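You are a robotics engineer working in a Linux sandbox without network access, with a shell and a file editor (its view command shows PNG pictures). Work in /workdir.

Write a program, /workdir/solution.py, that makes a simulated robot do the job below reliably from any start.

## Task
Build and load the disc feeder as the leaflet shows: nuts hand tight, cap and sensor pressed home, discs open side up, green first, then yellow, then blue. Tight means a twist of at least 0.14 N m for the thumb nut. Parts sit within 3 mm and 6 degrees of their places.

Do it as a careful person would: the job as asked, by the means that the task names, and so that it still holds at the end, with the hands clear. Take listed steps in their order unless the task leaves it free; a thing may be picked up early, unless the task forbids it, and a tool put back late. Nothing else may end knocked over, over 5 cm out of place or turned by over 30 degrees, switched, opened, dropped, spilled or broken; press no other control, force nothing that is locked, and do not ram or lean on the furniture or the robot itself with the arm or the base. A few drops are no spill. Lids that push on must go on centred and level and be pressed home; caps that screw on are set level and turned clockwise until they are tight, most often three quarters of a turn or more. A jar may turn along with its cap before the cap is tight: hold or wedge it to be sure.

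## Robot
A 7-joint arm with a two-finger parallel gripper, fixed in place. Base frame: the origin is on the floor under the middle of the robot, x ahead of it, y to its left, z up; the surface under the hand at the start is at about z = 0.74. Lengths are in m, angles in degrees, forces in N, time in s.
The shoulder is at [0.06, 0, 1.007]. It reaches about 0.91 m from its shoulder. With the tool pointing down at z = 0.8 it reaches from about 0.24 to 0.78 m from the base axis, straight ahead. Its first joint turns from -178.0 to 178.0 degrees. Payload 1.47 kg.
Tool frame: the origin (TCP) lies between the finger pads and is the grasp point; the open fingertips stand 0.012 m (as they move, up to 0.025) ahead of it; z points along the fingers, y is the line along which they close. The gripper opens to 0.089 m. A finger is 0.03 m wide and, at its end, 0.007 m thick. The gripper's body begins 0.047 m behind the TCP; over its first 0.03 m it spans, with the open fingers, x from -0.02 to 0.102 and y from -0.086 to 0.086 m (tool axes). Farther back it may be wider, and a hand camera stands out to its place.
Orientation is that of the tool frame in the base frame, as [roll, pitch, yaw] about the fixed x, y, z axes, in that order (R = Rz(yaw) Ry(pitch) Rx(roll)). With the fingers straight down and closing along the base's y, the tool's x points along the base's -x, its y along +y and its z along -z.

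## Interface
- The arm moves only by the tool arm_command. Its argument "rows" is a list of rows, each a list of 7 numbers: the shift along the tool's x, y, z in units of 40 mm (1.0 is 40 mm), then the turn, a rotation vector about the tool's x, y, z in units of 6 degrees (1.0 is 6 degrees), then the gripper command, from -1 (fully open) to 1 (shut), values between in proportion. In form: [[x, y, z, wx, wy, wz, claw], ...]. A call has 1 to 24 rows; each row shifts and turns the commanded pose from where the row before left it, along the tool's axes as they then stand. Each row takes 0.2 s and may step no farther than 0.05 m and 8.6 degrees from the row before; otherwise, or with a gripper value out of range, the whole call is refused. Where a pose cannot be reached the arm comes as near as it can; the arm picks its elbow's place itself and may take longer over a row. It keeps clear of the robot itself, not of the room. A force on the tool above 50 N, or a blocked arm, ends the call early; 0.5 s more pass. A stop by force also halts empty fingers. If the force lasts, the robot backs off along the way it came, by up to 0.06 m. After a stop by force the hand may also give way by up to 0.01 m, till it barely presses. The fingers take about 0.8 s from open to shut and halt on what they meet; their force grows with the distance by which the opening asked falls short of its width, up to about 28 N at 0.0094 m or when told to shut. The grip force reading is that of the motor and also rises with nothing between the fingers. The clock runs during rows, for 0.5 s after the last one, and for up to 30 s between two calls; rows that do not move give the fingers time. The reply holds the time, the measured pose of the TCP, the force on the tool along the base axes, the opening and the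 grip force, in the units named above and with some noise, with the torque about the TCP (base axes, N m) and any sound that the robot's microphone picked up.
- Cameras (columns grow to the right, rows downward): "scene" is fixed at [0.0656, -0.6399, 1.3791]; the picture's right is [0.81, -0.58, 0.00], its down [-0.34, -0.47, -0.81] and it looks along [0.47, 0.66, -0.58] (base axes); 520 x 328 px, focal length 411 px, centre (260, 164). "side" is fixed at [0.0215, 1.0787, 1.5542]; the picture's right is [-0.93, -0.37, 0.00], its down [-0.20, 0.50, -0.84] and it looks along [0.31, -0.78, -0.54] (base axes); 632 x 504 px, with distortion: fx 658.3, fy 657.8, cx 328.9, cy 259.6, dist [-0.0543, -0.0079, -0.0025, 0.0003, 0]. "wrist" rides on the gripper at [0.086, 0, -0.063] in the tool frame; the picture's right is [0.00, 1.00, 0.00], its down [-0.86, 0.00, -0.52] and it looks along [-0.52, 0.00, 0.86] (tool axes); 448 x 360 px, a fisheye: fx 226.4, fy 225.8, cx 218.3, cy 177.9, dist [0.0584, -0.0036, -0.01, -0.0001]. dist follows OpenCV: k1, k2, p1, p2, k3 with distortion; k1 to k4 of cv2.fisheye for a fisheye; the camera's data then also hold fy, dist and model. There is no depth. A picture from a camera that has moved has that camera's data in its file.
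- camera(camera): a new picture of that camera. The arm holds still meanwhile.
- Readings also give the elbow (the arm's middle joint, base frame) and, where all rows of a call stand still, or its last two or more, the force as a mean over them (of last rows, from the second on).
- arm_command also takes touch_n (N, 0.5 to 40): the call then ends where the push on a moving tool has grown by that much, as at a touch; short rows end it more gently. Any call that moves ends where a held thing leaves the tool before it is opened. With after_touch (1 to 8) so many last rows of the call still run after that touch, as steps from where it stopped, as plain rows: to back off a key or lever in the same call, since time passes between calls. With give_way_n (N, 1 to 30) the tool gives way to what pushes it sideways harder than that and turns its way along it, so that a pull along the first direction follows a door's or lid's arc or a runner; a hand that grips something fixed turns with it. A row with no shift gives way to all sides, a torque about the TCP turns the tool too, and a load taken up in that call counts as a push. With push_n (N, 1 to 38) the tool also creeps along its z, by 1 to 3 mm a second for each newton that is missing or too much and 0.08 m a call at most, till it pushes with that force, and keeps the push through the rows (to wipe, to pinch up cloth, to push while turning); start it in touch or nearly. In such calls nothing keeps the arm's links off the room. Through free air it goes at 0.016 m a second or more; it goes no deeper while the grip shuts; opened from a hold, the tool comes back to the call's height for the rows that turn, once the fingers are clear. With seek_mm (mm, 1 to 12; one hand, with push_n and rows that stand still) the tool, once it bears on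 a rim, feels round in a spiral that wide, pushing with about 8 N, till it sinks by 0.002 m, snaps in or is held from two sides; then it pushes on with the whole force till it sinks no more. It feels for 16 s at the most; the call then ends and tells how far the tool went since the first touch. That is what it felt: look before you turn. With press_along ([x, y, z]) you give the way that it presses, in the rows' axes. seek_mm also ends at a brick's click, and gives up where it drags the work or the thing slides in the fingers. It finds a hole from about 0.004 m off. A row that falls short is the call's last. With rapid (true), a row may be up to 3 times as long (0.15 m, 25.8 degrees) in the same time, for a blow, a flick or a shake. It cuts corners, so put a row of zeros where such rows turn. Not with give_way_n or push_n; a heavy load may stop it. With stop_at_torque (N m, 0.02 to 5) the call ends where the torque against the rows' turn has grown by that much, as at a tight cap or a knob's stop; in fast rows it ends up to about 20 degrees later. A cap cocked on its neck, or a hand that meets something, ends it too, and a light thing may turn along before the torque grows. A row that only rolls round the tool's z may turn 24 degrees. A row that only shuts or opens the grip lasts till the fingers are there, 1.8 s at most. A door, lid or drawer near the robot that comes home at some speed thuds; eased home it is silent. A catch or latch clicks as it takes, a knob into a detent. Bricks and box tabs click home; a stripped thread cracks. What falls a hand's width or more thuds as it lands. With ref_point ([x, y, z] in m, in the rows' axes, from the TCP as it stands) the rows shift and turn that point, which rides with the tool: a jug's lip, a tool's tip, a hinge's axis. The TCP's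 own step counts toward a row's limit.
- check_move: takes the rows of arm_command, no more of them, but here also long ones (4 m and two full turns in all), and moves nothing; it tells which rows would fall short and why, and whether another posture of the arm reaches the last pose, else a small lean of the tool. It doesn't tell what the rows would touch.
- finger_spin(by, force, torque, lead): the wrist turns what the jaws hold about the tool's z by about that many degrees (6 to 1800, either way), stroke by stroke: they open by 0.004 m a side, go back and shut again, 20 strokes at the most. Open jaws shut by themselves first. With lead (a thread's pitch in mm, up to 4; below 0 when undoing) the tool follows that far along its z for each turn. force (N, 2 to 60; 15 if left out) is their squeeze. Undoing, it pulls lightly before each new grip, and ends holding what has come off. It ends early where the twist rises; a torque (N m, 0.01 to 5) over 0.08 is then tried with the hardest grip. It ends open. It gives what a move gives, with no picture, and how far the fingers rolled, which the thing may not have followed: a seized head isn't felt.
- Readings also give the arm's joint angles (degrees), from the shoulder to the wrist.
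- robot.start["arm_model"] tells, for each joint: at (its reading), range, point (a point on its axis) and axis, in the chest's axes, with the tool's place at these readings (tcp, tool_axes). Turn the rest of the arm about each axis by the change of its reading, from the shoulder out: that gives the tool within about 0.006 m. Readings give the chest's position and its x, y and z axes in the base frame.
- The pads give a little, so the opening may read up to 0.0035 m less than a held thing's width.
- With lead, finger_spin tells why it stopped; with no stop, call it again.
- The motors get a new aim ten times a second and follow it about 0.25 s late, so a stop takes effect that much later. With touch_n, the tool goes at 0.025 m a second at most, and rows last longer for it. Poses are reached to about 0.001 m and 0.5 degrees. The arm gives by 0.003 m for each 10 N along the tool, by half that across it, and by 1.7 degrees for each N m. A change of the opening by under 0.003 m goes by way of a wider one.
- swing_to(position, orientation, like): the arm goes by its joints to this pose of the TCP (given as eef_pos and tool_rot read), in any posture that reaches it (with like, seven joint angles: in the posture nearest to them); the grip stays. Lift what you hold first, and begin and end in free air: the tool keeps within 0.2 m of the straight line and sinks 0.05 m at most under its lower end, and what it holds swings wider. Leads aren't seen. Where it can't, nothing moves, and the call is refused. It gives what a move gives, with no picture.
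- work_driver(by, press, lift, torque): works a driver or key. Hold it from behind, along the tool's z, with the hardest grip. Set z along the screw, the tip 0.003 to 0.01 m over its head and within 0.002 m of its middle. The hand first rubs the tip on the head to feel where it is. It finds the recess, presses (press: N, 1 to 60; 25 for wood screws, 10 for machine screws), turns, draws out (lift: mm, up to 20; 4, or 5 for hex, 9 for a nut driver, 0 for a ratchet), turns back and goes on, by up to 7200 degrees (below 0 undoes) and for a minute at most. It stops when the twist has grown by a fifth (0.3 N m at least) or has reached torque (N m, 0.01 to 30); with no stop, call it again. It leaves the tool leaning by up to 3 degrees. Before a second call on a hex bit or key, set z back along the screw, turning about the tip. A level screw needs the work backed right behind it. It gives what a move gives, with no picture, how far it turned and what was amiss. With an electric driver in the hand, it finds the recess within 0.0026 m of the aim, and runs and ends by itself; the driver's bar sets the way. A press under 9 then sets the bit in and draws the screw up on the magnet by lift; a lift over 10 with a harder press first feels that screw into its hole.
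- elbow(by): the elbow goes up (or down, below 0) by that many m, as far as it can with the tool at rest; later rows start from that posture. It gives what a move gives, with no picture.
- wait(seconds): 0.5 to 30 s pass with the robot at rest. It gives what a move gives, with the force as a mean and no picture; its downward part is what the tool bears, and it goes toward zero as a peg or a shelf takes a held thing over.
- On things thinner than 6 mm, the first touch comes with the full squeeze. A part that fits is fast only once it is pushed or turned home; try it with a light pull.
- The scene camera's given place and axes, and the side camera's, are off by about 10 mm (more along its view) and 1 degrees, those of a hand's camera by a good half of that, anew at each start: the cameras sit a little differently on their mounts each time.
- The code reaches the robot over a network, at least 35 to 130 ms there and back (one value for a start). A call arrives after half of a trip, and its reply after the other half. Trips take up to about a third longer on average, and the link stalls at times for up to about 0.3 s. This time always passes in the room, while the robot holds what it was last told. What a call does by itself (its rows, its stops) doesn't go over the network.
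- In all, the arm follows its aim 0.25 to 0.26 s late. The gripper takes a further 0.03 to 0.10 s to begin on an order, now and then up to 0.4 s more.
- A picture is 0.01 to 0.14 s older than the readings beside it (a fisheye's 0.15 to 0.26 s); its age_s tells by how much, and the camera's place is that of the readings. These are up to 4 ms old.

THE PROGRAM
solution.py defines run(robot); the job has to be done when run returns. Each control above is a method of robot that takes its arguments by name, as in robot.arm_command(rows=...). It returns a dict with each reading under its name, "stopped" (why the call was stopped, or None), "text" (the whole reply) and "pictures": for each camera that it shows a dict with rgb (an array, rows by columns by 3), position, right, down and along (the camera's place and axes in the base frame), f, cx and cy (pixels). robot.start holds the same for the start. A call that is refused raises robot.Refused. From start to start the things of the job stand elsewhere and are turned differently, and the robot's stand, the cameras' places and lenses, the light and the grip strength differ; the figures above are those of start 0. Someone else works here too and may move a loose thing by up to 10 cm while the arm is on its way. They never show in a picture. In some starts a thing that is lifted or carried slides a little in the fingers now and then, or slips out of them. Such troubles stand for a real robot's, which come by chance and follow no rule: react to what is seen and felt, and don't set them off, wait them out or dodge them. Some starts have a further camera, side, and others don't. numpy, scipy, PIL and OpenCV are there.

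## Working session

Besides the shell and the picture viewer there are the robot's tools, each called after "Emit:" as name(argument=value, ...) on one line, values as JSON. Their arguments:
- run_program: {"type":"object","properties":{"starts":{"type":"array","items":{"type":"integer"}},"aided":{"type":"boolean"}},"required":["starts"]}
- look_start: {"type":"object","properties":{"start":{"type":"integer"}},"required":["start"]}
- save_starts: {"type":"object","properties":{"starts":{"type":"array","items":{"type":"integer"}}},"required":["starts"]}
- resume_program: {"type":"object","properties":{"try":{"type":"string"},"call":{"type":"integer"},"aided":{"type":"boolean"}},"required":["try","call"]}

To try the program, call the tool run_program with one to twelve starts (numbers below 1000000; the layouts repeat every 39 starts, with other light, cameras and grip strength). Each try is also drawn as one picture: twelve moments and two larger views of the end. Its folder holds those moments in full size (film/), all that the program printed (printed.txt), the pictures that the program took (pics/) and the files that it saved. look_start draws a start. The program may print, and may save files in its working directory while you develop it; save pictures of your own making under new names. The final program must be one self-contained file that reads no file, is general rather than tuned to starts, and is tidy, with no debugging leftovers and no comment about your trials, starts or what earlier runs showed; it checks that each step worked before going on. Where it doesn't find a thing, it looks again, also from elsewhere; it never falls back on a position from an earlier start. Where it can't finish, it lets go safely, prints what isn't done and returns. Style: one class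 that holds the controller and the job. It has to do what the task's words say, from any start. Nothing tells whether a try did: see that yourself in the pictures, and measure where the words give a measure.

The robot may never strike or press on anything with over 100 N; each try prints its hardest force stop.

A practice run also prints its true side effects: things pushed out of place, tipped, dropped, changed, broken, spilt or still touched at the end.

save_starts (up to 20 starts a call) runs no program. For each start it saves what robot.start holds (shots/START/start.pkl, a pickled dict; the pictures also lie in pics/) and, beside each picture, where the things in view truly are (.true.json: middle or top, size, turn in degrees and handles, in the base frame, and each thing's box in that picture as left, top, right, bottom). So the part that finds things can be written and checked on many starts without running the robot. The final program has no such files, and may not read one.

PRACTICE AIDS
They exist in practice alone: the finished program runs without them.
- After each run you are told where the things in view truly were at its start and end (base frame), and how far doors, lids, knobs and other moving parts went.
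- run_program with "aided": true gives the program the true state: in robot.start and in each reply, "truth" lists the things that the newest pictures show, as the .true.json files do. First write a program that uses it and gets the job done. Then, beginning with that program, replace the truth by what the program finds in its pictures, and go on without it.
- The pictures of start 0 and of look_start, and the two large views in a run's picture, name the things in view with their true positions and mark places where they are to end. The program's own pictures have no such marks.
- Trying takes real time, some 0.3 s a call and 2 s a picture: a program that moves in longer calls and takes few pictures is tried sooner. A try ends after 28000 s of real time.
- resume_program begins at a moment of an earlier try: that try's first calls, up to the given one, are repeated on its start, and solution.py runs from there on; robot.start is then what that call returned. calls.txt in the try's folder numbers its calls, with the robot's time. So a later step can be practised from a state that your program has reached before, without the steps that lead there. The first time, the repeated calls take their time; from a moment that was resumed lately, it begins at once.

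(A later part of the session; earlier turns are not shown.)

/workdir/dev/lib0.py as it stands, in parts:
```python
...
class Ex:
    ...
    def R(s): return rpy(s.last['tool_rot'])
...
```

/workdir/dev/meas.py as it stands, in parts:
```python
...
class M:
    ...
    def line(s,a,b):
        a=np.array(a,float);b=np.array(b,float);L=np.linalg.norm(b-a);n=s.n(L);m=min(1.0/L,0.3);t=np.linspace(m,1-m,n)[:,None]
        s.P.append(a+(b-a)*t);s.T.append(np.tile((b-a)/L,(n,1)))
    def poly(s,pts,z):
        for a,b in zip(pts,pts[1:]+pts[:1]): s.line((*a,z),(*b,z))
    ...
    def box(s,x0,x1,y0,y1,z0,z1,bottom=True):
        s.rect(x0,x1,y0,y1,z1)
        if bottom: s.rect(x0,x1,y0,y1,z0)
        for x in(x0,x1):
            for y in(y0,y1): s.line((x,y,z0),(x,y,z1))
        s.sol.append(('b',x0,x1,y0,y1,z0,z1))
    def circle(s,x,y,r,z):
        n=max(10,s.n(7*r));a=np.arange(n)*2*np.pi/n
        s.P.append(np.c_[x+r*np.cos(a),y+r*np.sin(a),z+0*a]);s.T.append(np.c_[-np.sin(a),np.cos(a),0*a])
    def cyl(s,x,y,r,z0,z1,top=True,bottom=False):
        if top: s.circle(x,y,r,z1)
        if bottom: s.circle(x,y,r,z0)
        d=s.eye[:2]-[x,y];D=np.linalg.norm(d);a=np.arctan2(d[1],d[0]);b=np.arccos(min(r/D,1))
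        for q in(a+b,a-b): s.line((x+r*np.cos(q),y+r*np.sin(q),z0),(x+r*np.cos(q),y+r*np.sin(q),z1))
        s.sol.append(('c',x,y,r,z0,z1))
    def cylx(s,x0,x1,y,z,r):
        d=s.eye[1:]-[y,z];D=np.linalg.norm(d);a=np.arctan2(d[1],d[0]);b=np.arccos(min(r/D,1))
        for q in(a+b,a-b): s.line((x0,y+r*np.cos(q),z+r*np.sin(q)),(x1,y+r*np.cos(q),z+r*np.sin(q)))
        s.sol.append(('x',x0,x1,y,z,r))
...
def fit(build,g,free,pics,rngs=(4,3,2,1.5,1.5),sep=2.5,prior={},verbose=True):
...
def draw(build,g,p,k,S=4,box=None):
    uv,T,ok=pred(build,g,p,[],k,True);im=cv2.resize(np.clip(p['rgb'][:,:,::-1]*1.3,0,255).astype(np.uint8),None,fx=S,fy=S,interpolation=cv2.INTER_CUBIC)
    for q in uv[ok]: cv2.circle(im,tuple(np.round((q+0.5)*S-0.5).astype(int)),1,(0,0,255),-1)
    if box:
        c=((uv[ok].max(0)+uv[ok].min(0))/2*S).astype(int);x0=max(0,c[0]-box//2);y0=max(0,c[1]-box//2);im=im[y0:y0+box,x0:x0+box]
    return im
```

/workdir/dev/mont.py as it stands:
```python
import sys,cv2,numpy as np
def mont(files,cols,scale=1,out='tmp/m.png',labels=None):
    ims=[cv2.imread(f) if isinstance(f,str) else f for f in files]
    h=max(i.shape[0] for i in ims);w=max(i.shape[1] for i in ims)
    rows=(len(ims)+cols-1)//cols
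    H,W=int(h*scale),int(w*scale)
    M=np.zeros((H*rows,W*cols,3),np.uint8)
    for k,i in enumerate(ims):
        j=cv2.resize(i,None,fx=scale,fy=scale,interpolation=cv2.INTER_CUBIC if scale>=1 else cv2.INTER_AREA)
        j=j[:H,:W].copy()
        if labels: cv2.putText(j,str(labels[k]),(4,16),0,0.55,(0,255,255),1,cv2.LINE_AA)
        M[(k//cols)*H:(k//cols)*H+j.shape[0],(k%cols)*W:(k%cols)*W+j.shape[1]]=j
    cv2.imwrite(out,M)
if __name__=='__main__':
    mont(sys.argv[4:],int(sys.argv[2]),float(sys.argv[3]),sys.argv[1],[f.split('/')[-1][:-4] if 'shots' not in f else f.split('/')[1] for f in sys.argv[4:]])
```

```bash
cd /workdir; grep -v '^go\|^grip' $(ls -d runs/* | tail -1)/printed.txt | cut -c1-260
```

```text
table gap 0.089 ([0.3609, -0.0758, 0.7639], 0.9, "stopped in row 11: the force on the tool changed by as much as was asked; the commanded pose now lies on the row's line, as far along as the tool got") [[0.7639, 1.5], [0.7633, 4.8], [0.7629, 8.8]]
table gap 0.0677 ([0.3604, -0.0746, 0.7638], 1.5, "stopped in row 12: the force on the tool changed by as much as was asked; the commanded pose now lies on the row's line, as far along as the tool got") [[0.7638, 0.6], [0.7634, 5.9], [0.7632, 7.3]]
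table gap 0.0452 ([0.36, -0.0753, 0.7636], 0.6, "stopped in row 13: the force on the tool changed by as much as was asked; the commanded pose now lies on the row's line, as far along as the tool got") [[0.7637, -0.6], [0.7636, 4.0], [0.7635, 6.9]]
table gap 0.0334 ([0.36, -0.0753, 0.7647], -0.1, "stopped in row 12: the force on the tool changed by as much as was asked; the commanded pose now lies on the row's line, as far along as the tool got") [[0.7647, 1.2], [0.7646, 3.8], [0.7645, 9.7]]
table gap 0.022 ([0.3601, -0.0748, 0.7653], 2.2, "stopped in row 9: the force on the tool changed by as much as was asked; the commanded pose now lies on the row's line, as far along as the tool got") [[0.7653, 1.8], [0.7652, 3.4], [0.7652, 8.8]]
table gap 0.0126 ([0.3601, -0.0759, 0.765], -0.4, "stopped in row 10: the force on the tool changed by as much as was asked; the commanded pose now lies on the row's line, as far along as the tool got") [[0.765, 0.0], [0.765, 3.3], [0.765, 7.8]]
table gap 0.0 ([0.3593, -0.0755, 0.7644], -0.1, "stopped in row 11: the force on the tool changed by as much as was asked; the commanded pose now lies on the row's line, as far along as the tool got") [[0.7644, -0.6], [0.7643, 4.4], [0.7643, 10.9]]
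plate gap 0.0 ([0.515, 0.162, 0.7783], 0.5, "stopped in row 11: the force on the tool changed by as much as was asked; the commanded pose now lies on the row's line, as far along as the tool got") [[0.7783, -0.5], [0.7782, 3.8], [0.7782, 5.6]]
chan gap 0.0 ([0.4734, 0.0647, 0.7783], -0.5, "stopped in row 10: the force on the tool changed by as much as was asked; the commanded pose now lies on the row's line, as far along as the tool got") [[0.7783, -0.4], [0.7782, 4.4], [0.7782, 8.3]]
wall gap 0.0 ([0.4478, 0.0633, 0.7864], -0.6, "stopped in row 9: the force on the tool changed by as much as was asked; the commanded pose now lies on the row's line, as far along as the tool got") [[0.7864, 0.6], [0.7863, 2.2], [0.7863, 7.4]]
block gap 0.0 ([0.4349, 0.0243, 0.8053], -0.1, "stopped in row 9: the force on the tool changed by as much as was asked; the commanded pose now lies on the row's line, as far along as the tool got") [[0.8053, 0.6], [0.8053, 3.1], [0.8052, 4.5]]
saddle gap 0.0 ([0.4735, 0.1202, 0.7945], -0.6, "stopped in row 10: the force on the tool changed by as much as was asked; the commanded pose now lies on the row's line, as far along as the tool got") [[0.7945, -1.1], [0.7945, 3.2], [0.7944, 8.8]]
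stud gap 0.0 ([0.4237, 0.0076, 0.8292], 0.8, "stopped in row 10: the force on the tool changed by as much as was asked; the commanded pose now lies on the row's line, as far along as the tool got") [[0.8292, 0.2], [0.8292, 5.4], [0.8292, 8.4]]
post gap 0.0 ([0.4733, 0.1984, 0.8202], 0.6, "stopped in row 10: the force on the tool changed by as much as was asked; the commanded pose now lies on the row's line, as far along as the tool got") [[0.8202, 1.2], [0.8202, 2.9], [0.8202, 7.4]]
pin1 gap 0.0 ([0.5214, -0.0546, 0.7864], 1.6, "stopped in row 12: the force on the tool changed by as much as was asked; the commanded pose now lies on the row's line, as far along as the tool got") [[0.7864, 0.0], [0.7863, 1.5], [0.7863, 6.2]]
pin2 gap 0.0 ([0.5213, -0.0704, 0.7866], 0.7, "stopped in row 10: the force on the tool changed by as much as was asked; the commanded pose now lies on the row's line, as far along as the tool got") [[0.7866, -0.6], [0.7864, 2.4], [0.7864, 4.9]]
tray gap 0.0 ([0.4993, -0.1692, 0.7681], 0.8, "stopped in row 12: the force on the tool changed by as much as was asked; the commanded pose now lies on the row's line, as far along as the tool got") [[0.7681, 0.4], [0.768, 4.4], [0.768, 5.8]]
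rim gap 0.0 ([0.45, -0.1209, 0.7764], 0.2, "stopped in row 12: the force on the tool changed by as much as was asked; the commanded pose now lies on the row's line, as far along as the tool got") [[0.7764, 0.1], [0.7764, 2.0], [0.7763, 8.8]]
```

```bash
cd /workdir
cat > dev/m_base4.py <<'E'
import sys;sys.path.insert(0,'dev')
from m_base import *
A=pickle.load(open('runs/006_start0/pics.pkl','rb'));Q=[p for p in A if p['tag']=='base']
g=pickle.load(open('tmp/gbase2.pkl','rb'))
g.update(Z=740,H=13.9,lz=14.2,i0=0,i1=0,i2=0,i3=0,oh=21.7,bh=40.7,sah=29.7,sh=64.5,ph2=55,qh=21.5,ph=38)
geo=[k for k in g if k not in('X','Y','Z','yaw','H','L') and not(k[0] in 'ci' and k[1].isdigit())]
C=['c%d'%i for i in range(6)];I=['i0','i1','i2','i3']
fit(base,g,['X','Y','yaw']+C,Q,(2.5,1.5))
fit(base,g,['X','Y','yaw','L']+C+geo,Q,(2,1.5))
pickle.dump(g,open('tmp/gbase4.pkl','wb'))
E
python3 dev/m_base4.py
cat > dev/m_parts.py <<'E'
import sys;sys.path.insert(0,'dev')
from meas import *
from mont import mont
P=pickle.load(open('runs/004_start0/pics.pkl','rb'));g0=pickle.load(open('tmp/gbase4.pkl','rb'));g0={k:v for k,v in g0.items() if k[0]=='c' and k[1].isdigit()}
def pusher(m,g):
    pts=[(-g['L'],-g['W']),(g['L'],-g['W']),(g['L'],-g['n']),(g['v'],0),(g['L'],g['n']),(g['L'],g['W']),(-g['L'],g['W'])]
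    m.poly(pts,g['H']);m.poly(pts,0)
    for p in pts: m.line((*p,0),(*p,g['H']))
    m.sol.append(('b',-g['L'],g['L'],-g['W'],g['W'],0,g['H']));m.cyl(g['px'],0,g['pr'],g['H'],g['ph'])
def bridge(m,g):
    m.box(-g['W'],g['W'],-g['L'],g['L'],0,g['H']);m.circle(0,0,g['r0'],g['H']);m.circle(0,0,g['r1'],g['h1']);m.circle(0,0,g['r2'],0)
    m.holes+=[('c',0,0,g['r0'],g['h1'],20),('c',0,0,g['r1'],-1,20)]
    for s in(1,-1): m.circle(0,s*g['hy'],g['hr'],g['H'])
def sensor(m,g): m.box(-g['L'],g['L'],-g['W'],g['W'],0,g['H'])
def ring(m,g):
    m.cyl(0,0,g['r'],0,g['H'],True,True)
    if 'ri' in g: m.circle(0,0,g['ri'],g['H'])
def cylinder(m,g):
    for a,b in(('a0','a1'),('b0','b1')):
        m.box(g[a],g[b],-g['W'],g['W'],0,g['H']);m.cyl((g[a]+g[b])/2,0,g['pr'],g['H']+5,g['ph'])
    m.cylx(g['a1'],g['b0'],0,12,g['br']);m.cylx(g['b1'],g['e2']-g['er'],0,12,g['rr'])
    for e in('e1','e2'): m.cyl(g[e],0,g['er'],g['ez0'],g['ez'],True,True);m.circle(g[e],0,g['hr'],g['ez'])
J=[(pusher,dict(L=33,W=21,n=19,v=27,H=24,px=-21,pr=4,ph=38),(323,208,740,25),range(29,33)),
(bridge,dict(L=63,W=29,H=16,r0=26,r1=22,r2=22,h1=8,hy=49,hr=3.6),(309,17,740,-19),range(21,27)),
(sensor,dict(L=16,W=10,H=34),(435,-197,744,-83),[37,38,39,40,45,47]),
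(ring,dict(r=20,ri=15,H=24),(357,125,740,0),[25,26,27,28,30,32]),
(ring,dict(r=8,H=15),(310,116,740,0),[25,26,27,28,30,32]),
(ring,dict(r=11,ri=3,H=12),(271,-200,740,0),range(41,45)),
(ring,dict(r=25,ri=22,H=80),(409,-274,744,0),[37,38,39,45,46,47,48]),
(cylinder,dict(a0=-43,a1=-29,b0=15,b1=29,W=12,H=24,pr=5,ph=35,br=10,rr=3,e1=-56,e2=56,er=10,ez0=8,ez=16,hr=4.8),(463,369,744,82),range(33,37))]
ims=[]
for b,geo,(X,Y,Z,yaw),ids in J:
    g=dict(g0,**geo,X=X,Y=Y,Z=Z,yaw=yaw);pics=[P[i] for i in ids];F=['X','Y']+(['yaw'] if b!=ring else [])
    print(b.__name__);fit(b,g,F,pics,(3,2),verbose=False);fit(b,g,F[(b==cylinder):]+list(geo) if b!=cylinder else ['X','yaw']+list(geo),pics,(4,3,2,1.5),sep=2)
    ims+=[draw(b,g,pics[k],k,4 if b!=bridge else 2.5 ,470) for k in (0,1)] if b!=bridge else [draw(b,g,pics[k],k,3,470) for k in (0,2)]
mont(ims,4,1,'tmp/a.png')
E
python3 dev/m_parts.py
```

```text
n 16904 med 0.212 X=473.43 Y=63.71 yaw=-89.94 c0=-2.61 c1=0.86 c2=1.42 c3=-0.14 c4=0.23 c5=0.13
n 16519 med 0.186 X=473.44 Y=63.63 yaw=-89.96 L=148.33 c0=-2.56 c1=0.67 c2=1.42 c3=-0.15 c4=0.21 c5=0.13 W=64.47 ox0=-41.77 ox1=149.20 ow=28.72 oh=20.98 ix0=-36.08 ix1=143.34 iw=21.94 by0=21.94 by1=62.66 bx0=28.39 bx1=85.72 bh=40.36 sx=57.32 sy=49.09 sr=2.91 sh=63.76 s1=-113.85 s2=-56.06 sl=6.77 sw=11.77 sah=29.33 lx0=-83.83 lx1=-14.06 ly0=-54.85 ly1=-41.18 lz=13.93 px=-133.94 pr=6.90 ph=37.93 pr2=3.95 ph2=54.56 q1=117.18 q2=133.02 qy=46.17 qr1=3.74 qr2=2.56 qh=20.66(±0.2)
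pusher
n 541 med 0.139 X=323.27 Y=206.25 yaw=24.79 L=32.81 W=20.63 n=11.54(±0.6) v=29.08 H=23.62 px=-18.99 pr=3.88 ph=36.46(±0.2)
bridge
n 1739 med 0.123 X=309.28 Y=15.52 yaw=-19.43 L=63.11 W=28.95 H=15.83 r0=26.82 r1=21.62 r2=21.24 h1=7.02 hy=49.00 hr=3.35
sensor
n 540 med 0.109 X=435.73 Y=-198.40 yaw=-83.13(±0.2) L=16.06 W=10.00 H=33.85
ring
n 889 med 0.209 X=357.61 Y=123.84 r=19.70 ri=15.06 H=23.77
ring
n 232 med 0.188 X=310.85 Y=114.75 r=7.82 H=12.96
ring
n 219 med 0.165 X=271.96 Y=-200.96 r=10.84 ri=3.04 H=11.52
ring
n 1092 med 0.155 X=409.63 Y=-275.54 r=24.88 ri=21.10 H=79.41
cylinder
n 874 med 0.212 X=463.31 yaw=82.48 a0=-43.63 a1=-28.58 b0=14.58 b1=27.79 W=11.46 H=23.76 pr=4.19 ph=34.29 br=10.47 rr=0.50(±2.2) e1=-56.78 e2=56.41 er=9.67 ez0=7.73(±0.3) ez=15.81 hr=4.40
```

View /workdir/tmp/a.png

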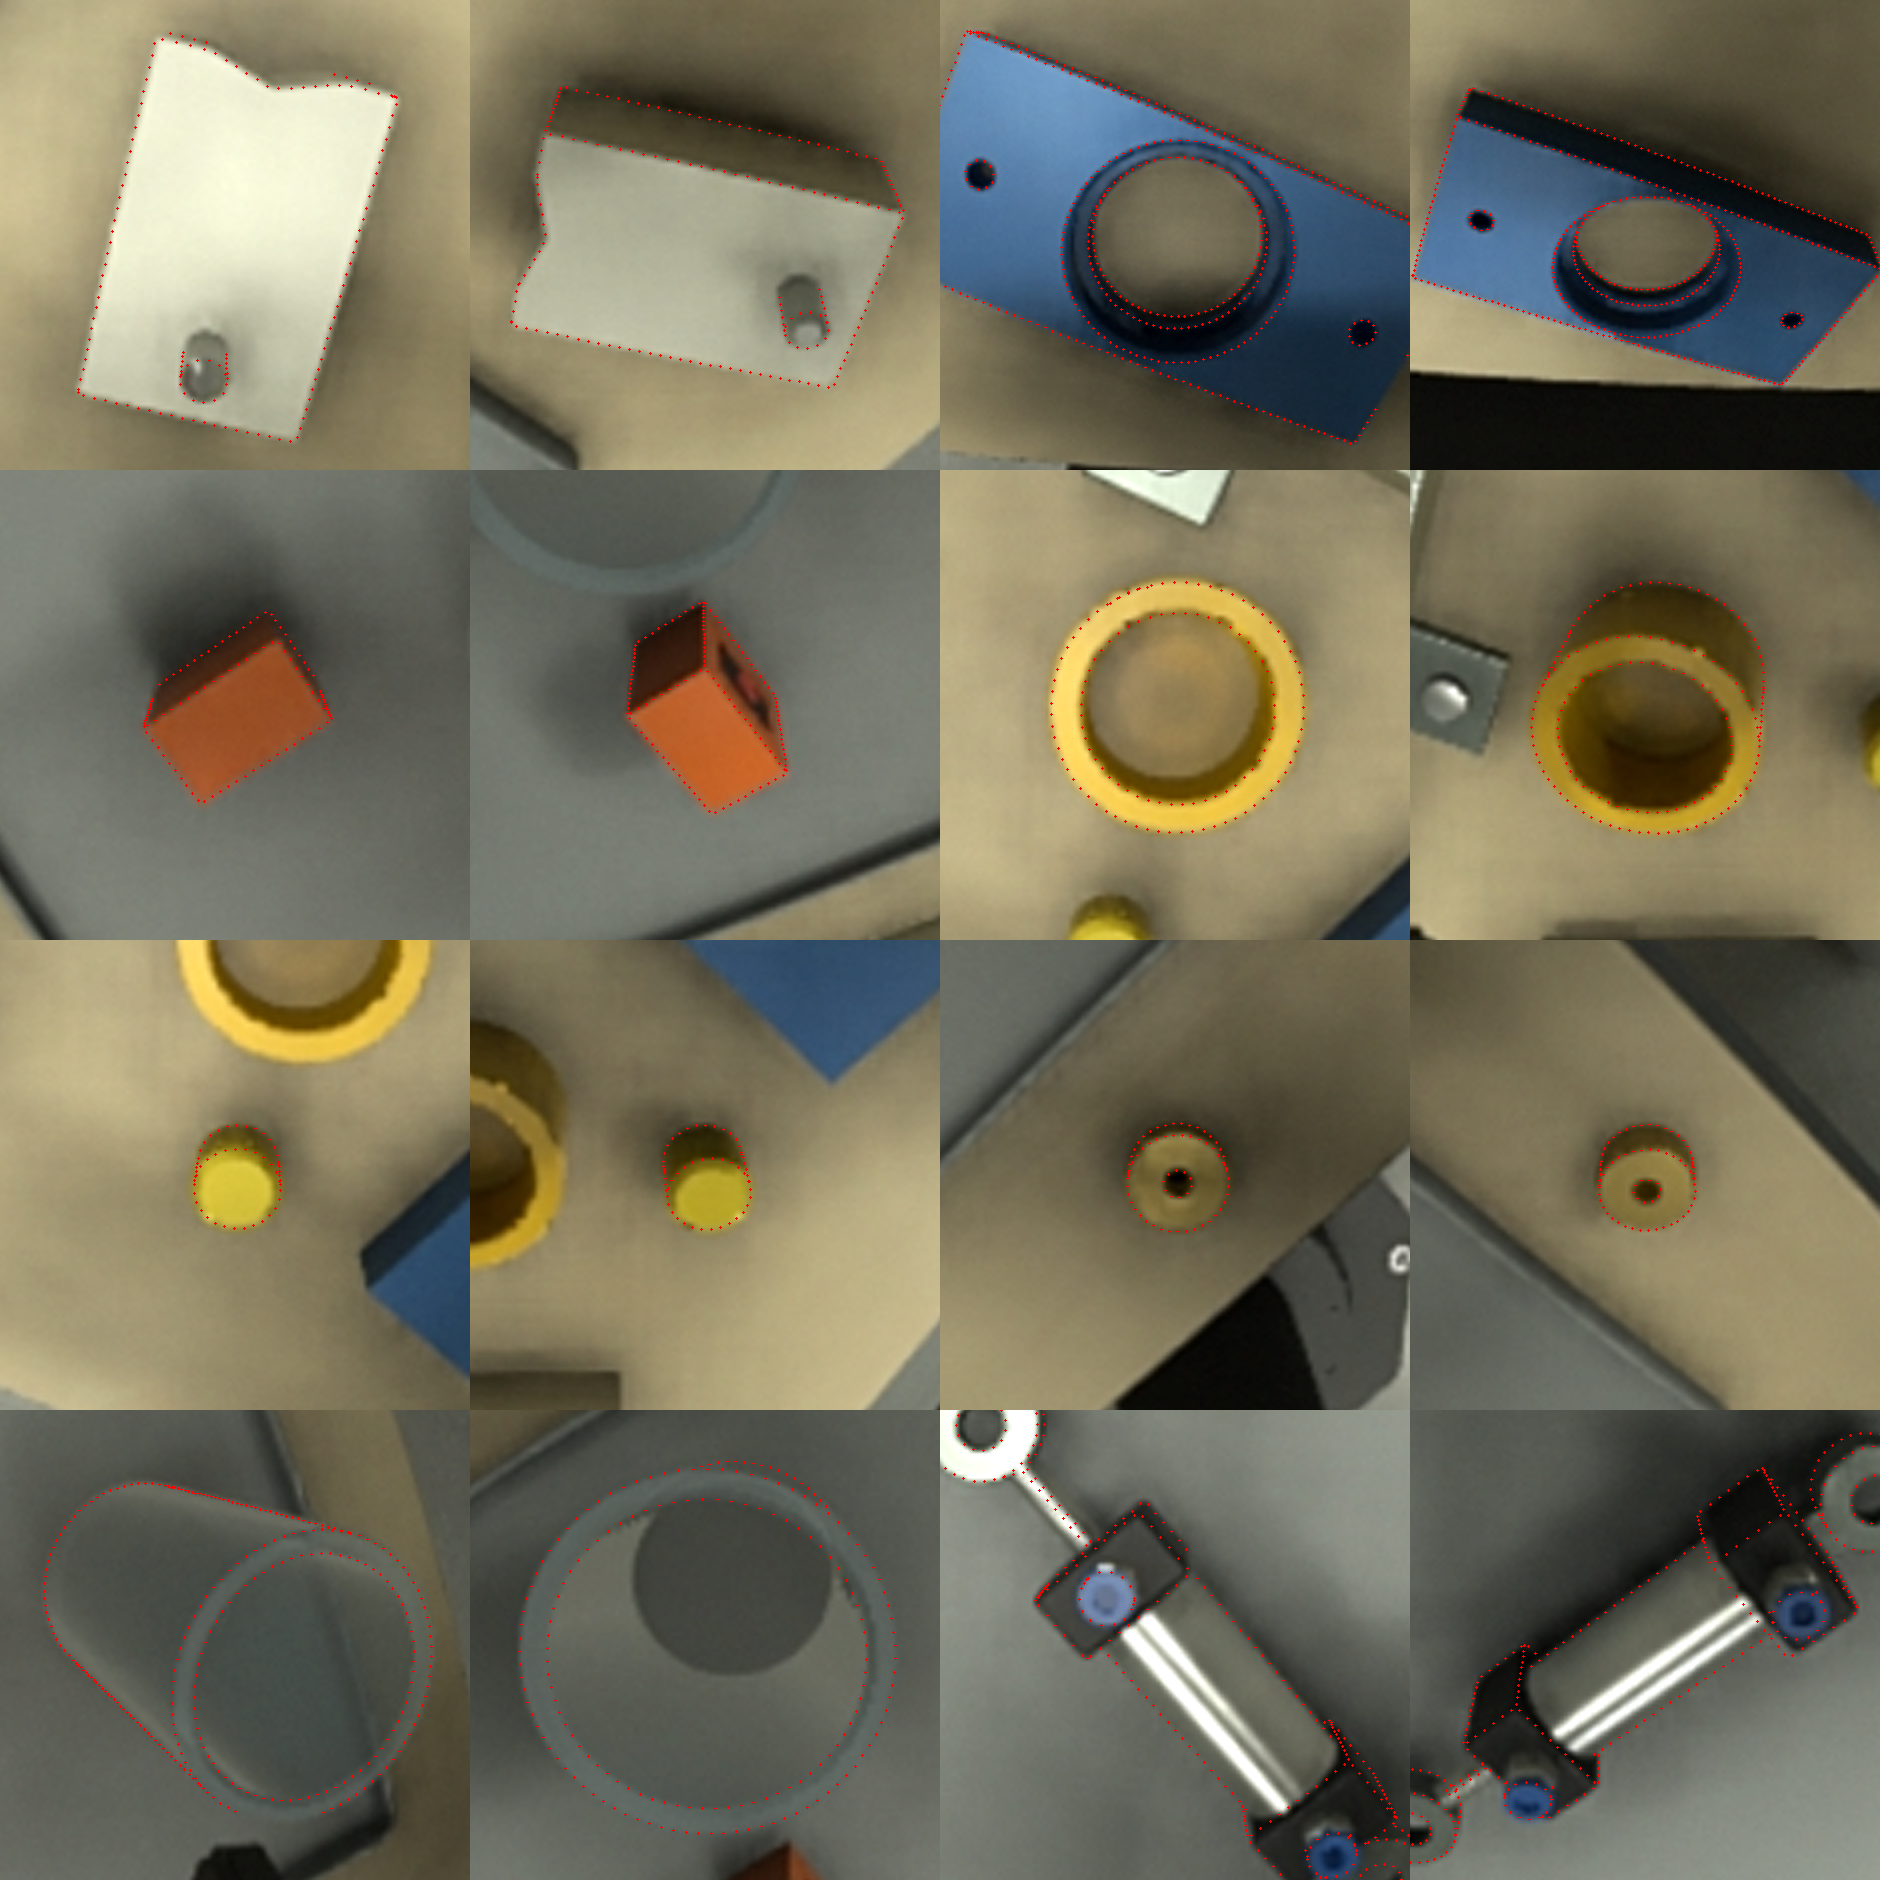

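```bash
cd /workdir
python3 - <<'E'
import json,glob,numpy as np
for s in range(39):
    th={}
    for f in glob.glob(f'shots/{s}/pics/*.true.json'):
        for t in json.load(open(f))['things']: th[(t['name'],tuple(t['centre']))]=t
    o=[]
    for t in th.values():
        if 'tray' in t['name'] or t['name']=='leaflet': continue
        x,y=t['centre'][0]-0.06,t['centre'][1];r=np.hypot(x,y);az=np.degrees(np.arctan2(y,x))
        if r>0.70 or r<0.24 or t['tilt']: o.append(f"{t['name'].split()[-1]} r={r:.3f}"+(f" rel{(t['yaw']-az+90)%180-90:.0f}" if t['name'].split()[-1] in('block','cylinder','bridge','sensor') else '')+(f" tilt {t['tilt']}" if t['tilt'] else ''))
    A=[np.degrees(np.arctan2(t['centre'][1],t['centre'][0]-0.06)) for t in th.values() if 'tray' not in t['name']]
    print(s,'az %.0f..%.0f'%(min(A),max(A)),'; '.join(o))
E
python3 dev/mont.py tmp/c.png 6 0.62 shots/{13,14,15,16,17,18,19,20,21,22,23,24,25,26,27,28,29,30,31,32,33,34,35,36,37,38}/pics/000_scene.png
```

```text
0 az -43..42 
1 az -42..57 tube r=0.205
2 az -60..4 tube r=0.825; disc r=0.223; sensor r=0.808 rel-22
3 az 13..85 disc r=0.711; nut r=0.713
4 az 41..111 
5 az 13..93 
6 az 8..71 
7 az 1..87 block r=0.821 rel-14; cylinder r=0.425 rel-37 tilt 3
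8 az 10..90 
9 az 11..90 tube r=0.867; disc r=0.796
10 az 17..80 bridge r=0.818 rel3; disc r=0.748
11 az 21..85 disc r=0.746
12 az -14..65 disc r=0.701; sensor r=0.836 rel68; nut r=0.762
13 az 12..80 tube r=0.719; disc r=0.718
14 az -13..86 block r=0.797 rel83; tube r=0.765
15 az -40..52 cylinder r=0.736 rel43
16 az -55..45 
17 az -82..-9 disc r=0.783; disc r=0.833
18 az 18..91 disc r=0.841; cap r=0.734
19 az 11..81 
20 az 9..79 disc r=0.705
21 az 14..77 disc r=0.818; nut r=0.789
22 az -5..84 nut r=0.744
23 az 28..84 tube r=0.713; disc r=0.736; disc r=0.729
24 az -48..49 cylinder r=0.237 rel67; tube r=0.709; disc r=0.712; cap r=0.705
25 az -18..55 bridge r=0.705 rel-42; tube r=0.729; disc r=0.723; cap r=0.711
26 az -60..51 
27 az -52..62 disc r=0.768; nut r=0.192
28 az 2..88 tube r=0.712; disc r=0.723
29 az -0..84 cylinder r=0.755 rel62
30 az -42..43 
31 az -43..50 tube r=0.711; cap r=0.213
32 az -7..75 block r=0.783 rel-60; tube r=0.749
33 az 8..72 bridge r=0.727 rel-59; tube r=0.753; sensor r=0.717 rel-73
34 az 3..77 cylinder r=0.842 rel35; disc r=0.726; sensor r=0.781 rel-49
35 az 11..79 disc r=0.813
36 az -52..49 
37 az -5..53 tube r=0.722; sensor r=0.726 rel4; nut r=0.834; cap r=0.719
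38 az 4..79 cylinder r=0.765 rel51
```

View /workdir/tmp/c.png

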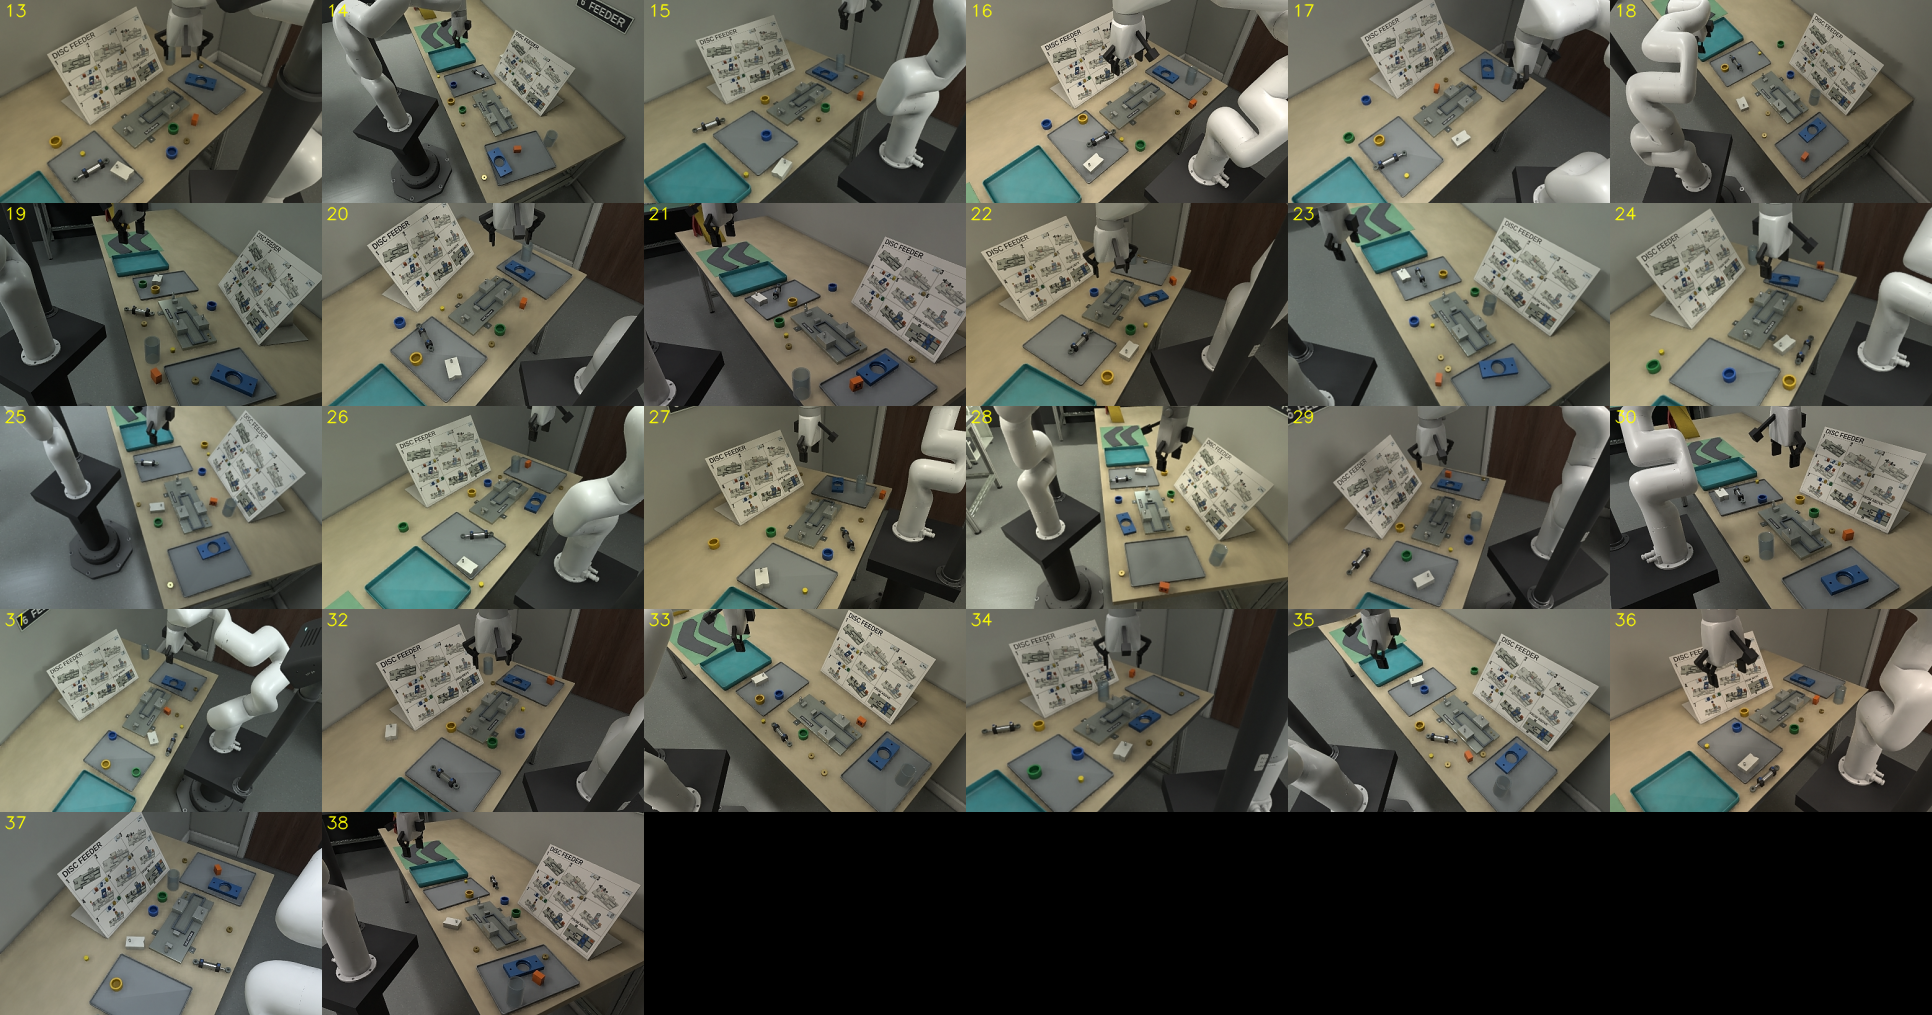

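```bash
cd /workdir
python3 - <<'E'
import sys;sys.path.insert(0,'dev')
import ortho
from ortho import *
from mont import mont
g=pickle.load(open('tmp/gbase4.pkl','rb'));ortho.x[:]=np.r_[[g['c%d'%i]*1e-3 for i in range(3)],np.radians([g['c%d'%i] for i in range(3,6)])]
ims=[]
for k in (0,50,52,54,57):
    p=P[k];R=Rot.from_euler('xyz',p['rot'],degrees=True).as_matrix();s=3.5
    u=np.arange(-90,90,1/s);v=np.arange(-60,35,1/s);U,V=np.meshgrid(u,v)
    X=np.array(p['eef'])+(np.stack([15+0*U,U,V],-1)*1e-3)@R.T;uv=proj(p,X).astype(np.float32)
    im=np.clip((cv2.remap(p['rgb'][:,:,::-1],uv[...,0],uv[...,1],cv2.INTER_CUBIC)/255.)**0.5*300,0,255).astype(np.uint8)
    for a in range(-90,90,10):
        for b in range(-60,35,10): cv2.circle(im,(int((a+90)*s),int((b+60)*s)),1+(a==0 or b==0),(0,0,255),-1)
    ims.append(im);print(p['gap'],P[k+1]['gap'] if k<57 else '')
ims.append(cv2.resize(cv2.imread('shots/2/pics/000_scene.png')[0:150,120:320],None,fx=2.2,fy=2.2,interpolation=cv2.INTER_CUBIC))
mont(ims,3,1,'tmp/a.png')
E
cat > dev/feed0.py <<'E'
import pickle,cv2,numpy as np,json,glob,time
from scipy import fft
def proj(p,X):
    X=(X-p['position'])@np.c_[p['right'],p['down'],p['along']];r=np.hypot(X[...,0],X[...,1])+1e-9;m=p.get('model')
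    if m=='fisheye':
        D=p['dist'];t=np.arctan2(r,X[...,2]);d=t*(1+D[0]*t**2+D[1]*t**4+D[2]*t**6+D[3]*t**8);ok=t<1.1
    else:
        d=r/np.maximum(X[...,2],1e-3);ok=d<0.9
        if m: d=d*(1+p['dist'][0]*d**2+p['dist'][1]*d**4)
    u=p['f']*d*X[...,0]/r+p['cx'];v=p.get('fy',p['f'])*d*X[...,1]/r+p['cy'];h,w=p['rgb'].shape[:2]
    ok&=(u>2)&(u<w-3)&(v>2)&(v<h-3)
    if m=='fisheye': ok&=(v<215)
    return u.astype(np.float32),v.astype(np.float32),ok
s=0.003;xs=np.arange(-0.2,0.85,s);ys=np.arange(-0.75,0.8,s)
def field(p):
    U,V=np.meshgrid(xs,ys);u,v,ok=proj(p,np.stack([U,V,0*U+0.757],-1))
    im=np.log(cv2.remap(p['rgb'],u,v,cv2.INTER_LINEAR).astype(np.float32)+12)
    g=cv2.Sobel(im,-1,1,0)/8+1j*cv2.Sobel(im,-1,0,1)/8
    G=(g*g).sum(2)/((abs(g)**2).sum(2)+0.03**2)*ok
    return G
rects=[(-148,148,-64.5,64.5),(-42,149,-28.7,28.7),(-36,143,-22,22),(-84,-14,-55,-41)]
pts=[]
for x0,x1,y0,y1 in rects:
    c=[x0+1j*y0,x1+1j*y0,x1+1j*y1,x0+1j*y1]
    for a,b in zip(c,c[1:]+c[:1]): pts+=[(a+(b-a)*t,1j*(b-a)/abs(b-a)) for t in np.linspace(0,1,int(abs(b-a)/2))]
Z=np.array([p[0] for p in pts])*1e-3;N=np.array([p[1] for p in pts]);k=~((Z.real>0.025)&(Z.real<0.09));Z=Z[k];N=N[k]
def find(G):
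    sh=[fft.next_fast_len(n+60) for n in G.shape];F=fft.fft2(G.astype(np.complex64),sh);best=[]
    for a in range(0,360,3):
        e=np.exp(1j*np.radians(a));z=Z*e/s;T=np.zeros(sh,np.complex64);np.add.at(T,(np.round(z.imag).astype(int),np.round(z.real).astype(int)),(N*e)**2/len(Z))
        S=fft.ifft2(F*np.conj(fft.fft2(T))).real[:G.shape[0],:G.shape[1]];j,i=np.unravel_index(S.argmax(),S.shape);best.append((S[j,i],xs[i],ys[j],a))
    best.sort(reverse=True);b=best[0]
    sec=[q for q in best if np.hypot(q[1]-b[1],q[2]-b[2])>0.03 or abs((q[3]-b[3]+180)%360-180)>15][0]
    return b,sec[0]
if __name__=='__main__':
  out={}
  for st in range(39):
    d=pickle.load(open(f'shots/{st}/start.pkl','rb'));o=[find(field(p)) for p in d['pictures'].values()]
    b=max(o,key=lambda q:q[0][0]-q[1])[0];out[st]=b
    print(st,' | '.join('%.2f/%.2f %.3f %.3f %d'%(q[0][0],q[1],*q[0][1:]) for q in o),' r %.2f rel %d'%(np.hypot(b[1]-.06,b[2]),(b[3]-np.degrees(np.arctan2(b[2],b[1]-.06))+180)%360-180))
  pickle.dump(out,open('tmp/feed0.pkl','wb'))
E
time python3 dev/feed0.py
```

```text
0 0.63/0.42 0.445 0.045 270 | 0.67/0.45 0.472 0.063 270 | 0.61/0.43 0.475 0.063 270  r 0.42 rel -98
1 0.71/0.45 0.424 0.123 270 | 0.68/0.47 0.415 0.114 270 | 0.71/0.45 0.421 0.123 270  r 0.38 rel -108
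2 0.57/0.43 0.403 -0.252 270 | 0.61/0.37 0.427 -0.291 270 | 0.67/0.45 0.418 -0.279 270  r 0.47 rel -51
3 0.62/0.43 0.421 0.456 315 | 0.71/0.44 0.430 0.441 315 | 0.74/0.48 0.421 0.468 315  r 0.58 rel -95
4 0.73/0.47 0.145 0.534 0 | 0.31/0.30 -0.044 0.264 0 | 0.73/0.43 0.136 0.513 0  r 0.52 rel -81
5 0.62/0.41 0.319 0.432 315 | 0.58/0.40 0.322 0.405 315 | 0.72/0.44 0.316 0.411 315  r 0.48 rel -103
6 0.63/0.43 0.454 0.288 315 | 0.76/0.46 0.466 0.273 315 | 0.72/0.42 0.466 0.279 315  r 0.49 rel -78
7 0.57/0.36 0.457 0.324 315 | 0.33/0.32 0.199 0.585 225 | 0.67/0.39 0.457 0.330 315  r 0.52 rel -84
8 0.61/0.43 0.412 0.378 315 | 0.52/0.42 0.427 0.375 315 | 0.73/0.43 0.430 0.375 315  r 0.53 rel -90
9 0.61/0.37 0.427 0.444 315 | 0.34/0.32 0.145 0.708 228 | 0.75/0.40 0.412 0.462 315  r 0.58 rel -97
10 0.57/0.43 0.466 0.438 315 | 0.70/0.45 0.466 0.414 315 | 0.65/0.40 0.469 0.420 315  r 0.58 rel -90
11 0.64/0.42 0.346 0.378 315 | 0.68/0.45 0.361 0.369 315 | 0.72/0.43 0.364 0.372 315  r 0.48 rel -95
12 0.58/0.41 0.508 0.219 315 | 0.29/0.28 0.163 0.465 45 | 0.60/0.41 0.517 0.240 315  r 0.52 rel -72
13 0.69/0.46 0.376 0.345 315 | 0.71/0.42 0.391 0.342 315 | 0.69/0.44 0.382 0.321 315  r 0.48 rel -90
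14 0.54/0.38 0.490 0.249 315 | 0.32/0.31 0.253 0.483 225 | 0.53/0.42 0.520 0.243 315  r 0.50 rel -75
15 0.57/0.41 0.544 -0.006 273 | 0.72/0.43 0.520 0.009 270 | 0.68/0.43 0.526 0.018 270  r 0.46 rel -91
16 0.71/0.46 0.487 -0.033 270 | 0.77/0.48 0.469 -0.036 270 | 0.72/0.46 0.472 -0.036 270  r 0.41 rel -84
17 0.72/0.45 0.439 -0.411 225 | 0.55/0.40 0.406 -0.393 225 | 0.68/0.40 0.439 -0.399 225  r 0.55 rel -88
18 0.68/0.41 0.376 0.474 315 | 0.34/0.33 0.088 0.534 306 | 0.81/0.50 0.343 0.450 315  r 0.53 rel -102
19 0.66/0.40 0.442 0.375 315 | 0.58/0.48 0.418 0.378 315 | 0.65/0.46 0.427 0.384 315  r 0.54 rel -89
20 0.67/0.42 0.448 0.309 315 | 0.71/0.44 0.433 0.306 315 | 0.75/0.43 0.436 0.303 315  r 0.48 rel -83
21 0.64/0.41 0.520 0.363 315 | 0.39/0.34 0.208 0.591 48 | 0.62/0.44 0.478 0.399 315  r 0.59 rel -83
22 0.62/0.41 0.478 0.279 315 | 0.48/0.37 0.466 0.273 315 | 0.73/0.45 0.457 0.282 315  r 0.49 rel -80
23 0.65/0.41 0.412 0.450 315 | 0.33/0.30 0.115 0.636 132 | 0.73/0.43 0.421 0.438 315  r 0.57 rel -95
24 0.60/0.42 0.466 0.048 270 | 0.75/0.48 0.472 0.012 270 | 0.61/0.39 0.460 0.033 270  r 0.41 rel -91
25 0.55/0.41 0.598 0.192 315 | 0.47/0.39 0.574 0.162 315 | 0.64/0.42 0.583 0.165 315  r 0.55 rel -62
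26 0.62/0.48 0.466 -0.162 270 | 0.75/0.50 0.460 -0.141 270 | 0.73/0.43 0.463 -0.129 270  r 0.42 rel -72
27 0.59/0.42 0.391 0.126 270 | 0.82/0.47 0.427 0.114 270 | 0.57/0.40 0.421 0.129 270  r 0.38 rel -107
28 0.63/0.44 0.370 0.393 315 | 0.66/0.42 0.361 0.372 315 | 0.65/0.49 0.367 0.372 315  r 0.48 rel -96
29 0.58/0.42 0.394 0.348 315 | 0.65/0.44 0.394 0.342 315 | 0.70/0.44 0.382 0.330 315  r 0.46 rel -90
30 0.57/0.42 0.448 -0.108 270 | 0.75/0.46 0.469 -0.096 270 | 0.58/0.41 0.484 -0.105 270  r 0.42 rel -76
31 0.63/0.42 0.475 0.006 270 | 0.69/0.43 0.460 0.012 270 | 0.77/0.44 0.457 0.030 270  r 0.40 rel -94
32 0.61/0.41 0.478 0.270 315 | 0.65/0.42 0.454 0.282 315 | 0.71/0.47 0.457 0.279 315  r 0.49 rel -80
33 0.73/0.42 0.538 0.357 315 | 0.40/0.38 0.250 0.567 45 | 0.71/0.44 0.526 0.324 315  r 0.60 rel -81
34 0.44/0.40 0.514 0.357 318 | 0.61/0.44 0.469 0.342 315 | 0.71/0.46 0.469 0.348 315  r 0.54 rel -85
35 0.70/0.41 0.445 0.378 315 | 0.42/0.36 0.427 0.378 315 | 0.70/0.43 0.427 0.384 315  r 0.54 rel -89
36 0.57/0.39 0.466 -0.126 270 | 0.66/0.45 0.475 -0.084 270 | 0.69/0.45 0.454 -0.084 270  r 0.40 rel -77
37 0.61/0.38 0.574 0.150 315 | 0.50/0.41 0.571 0.159 315 | 0.71/0.41 0.565 0.165 315  r 0.53 rel -63
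38 0.66/0.42 0.427 0.369 315 | 0.37/0.35 0.142 0.603 228 | 0.66/0.41 0.421 0.381 315  r 0.52 rel -91Traceback (most recent call last):
  File "<stdin>", line 8, in <module>
  File "scipy/spatial/transform/_rotation.pyx", line 1428, in scipy.spatial.transform._rotation.Rotation.from_euler
  File "scipy/spatial/transform/_rotation.pyx", line 541, in scipy.spatial.transform._rotation._format_angles
ValueError: Expected `angles` to be at most 2-dimensional with width equal to number of axes specified, got () for shape

real	1m7.957s
user	1m7.336s
sys	0m0.859s
```

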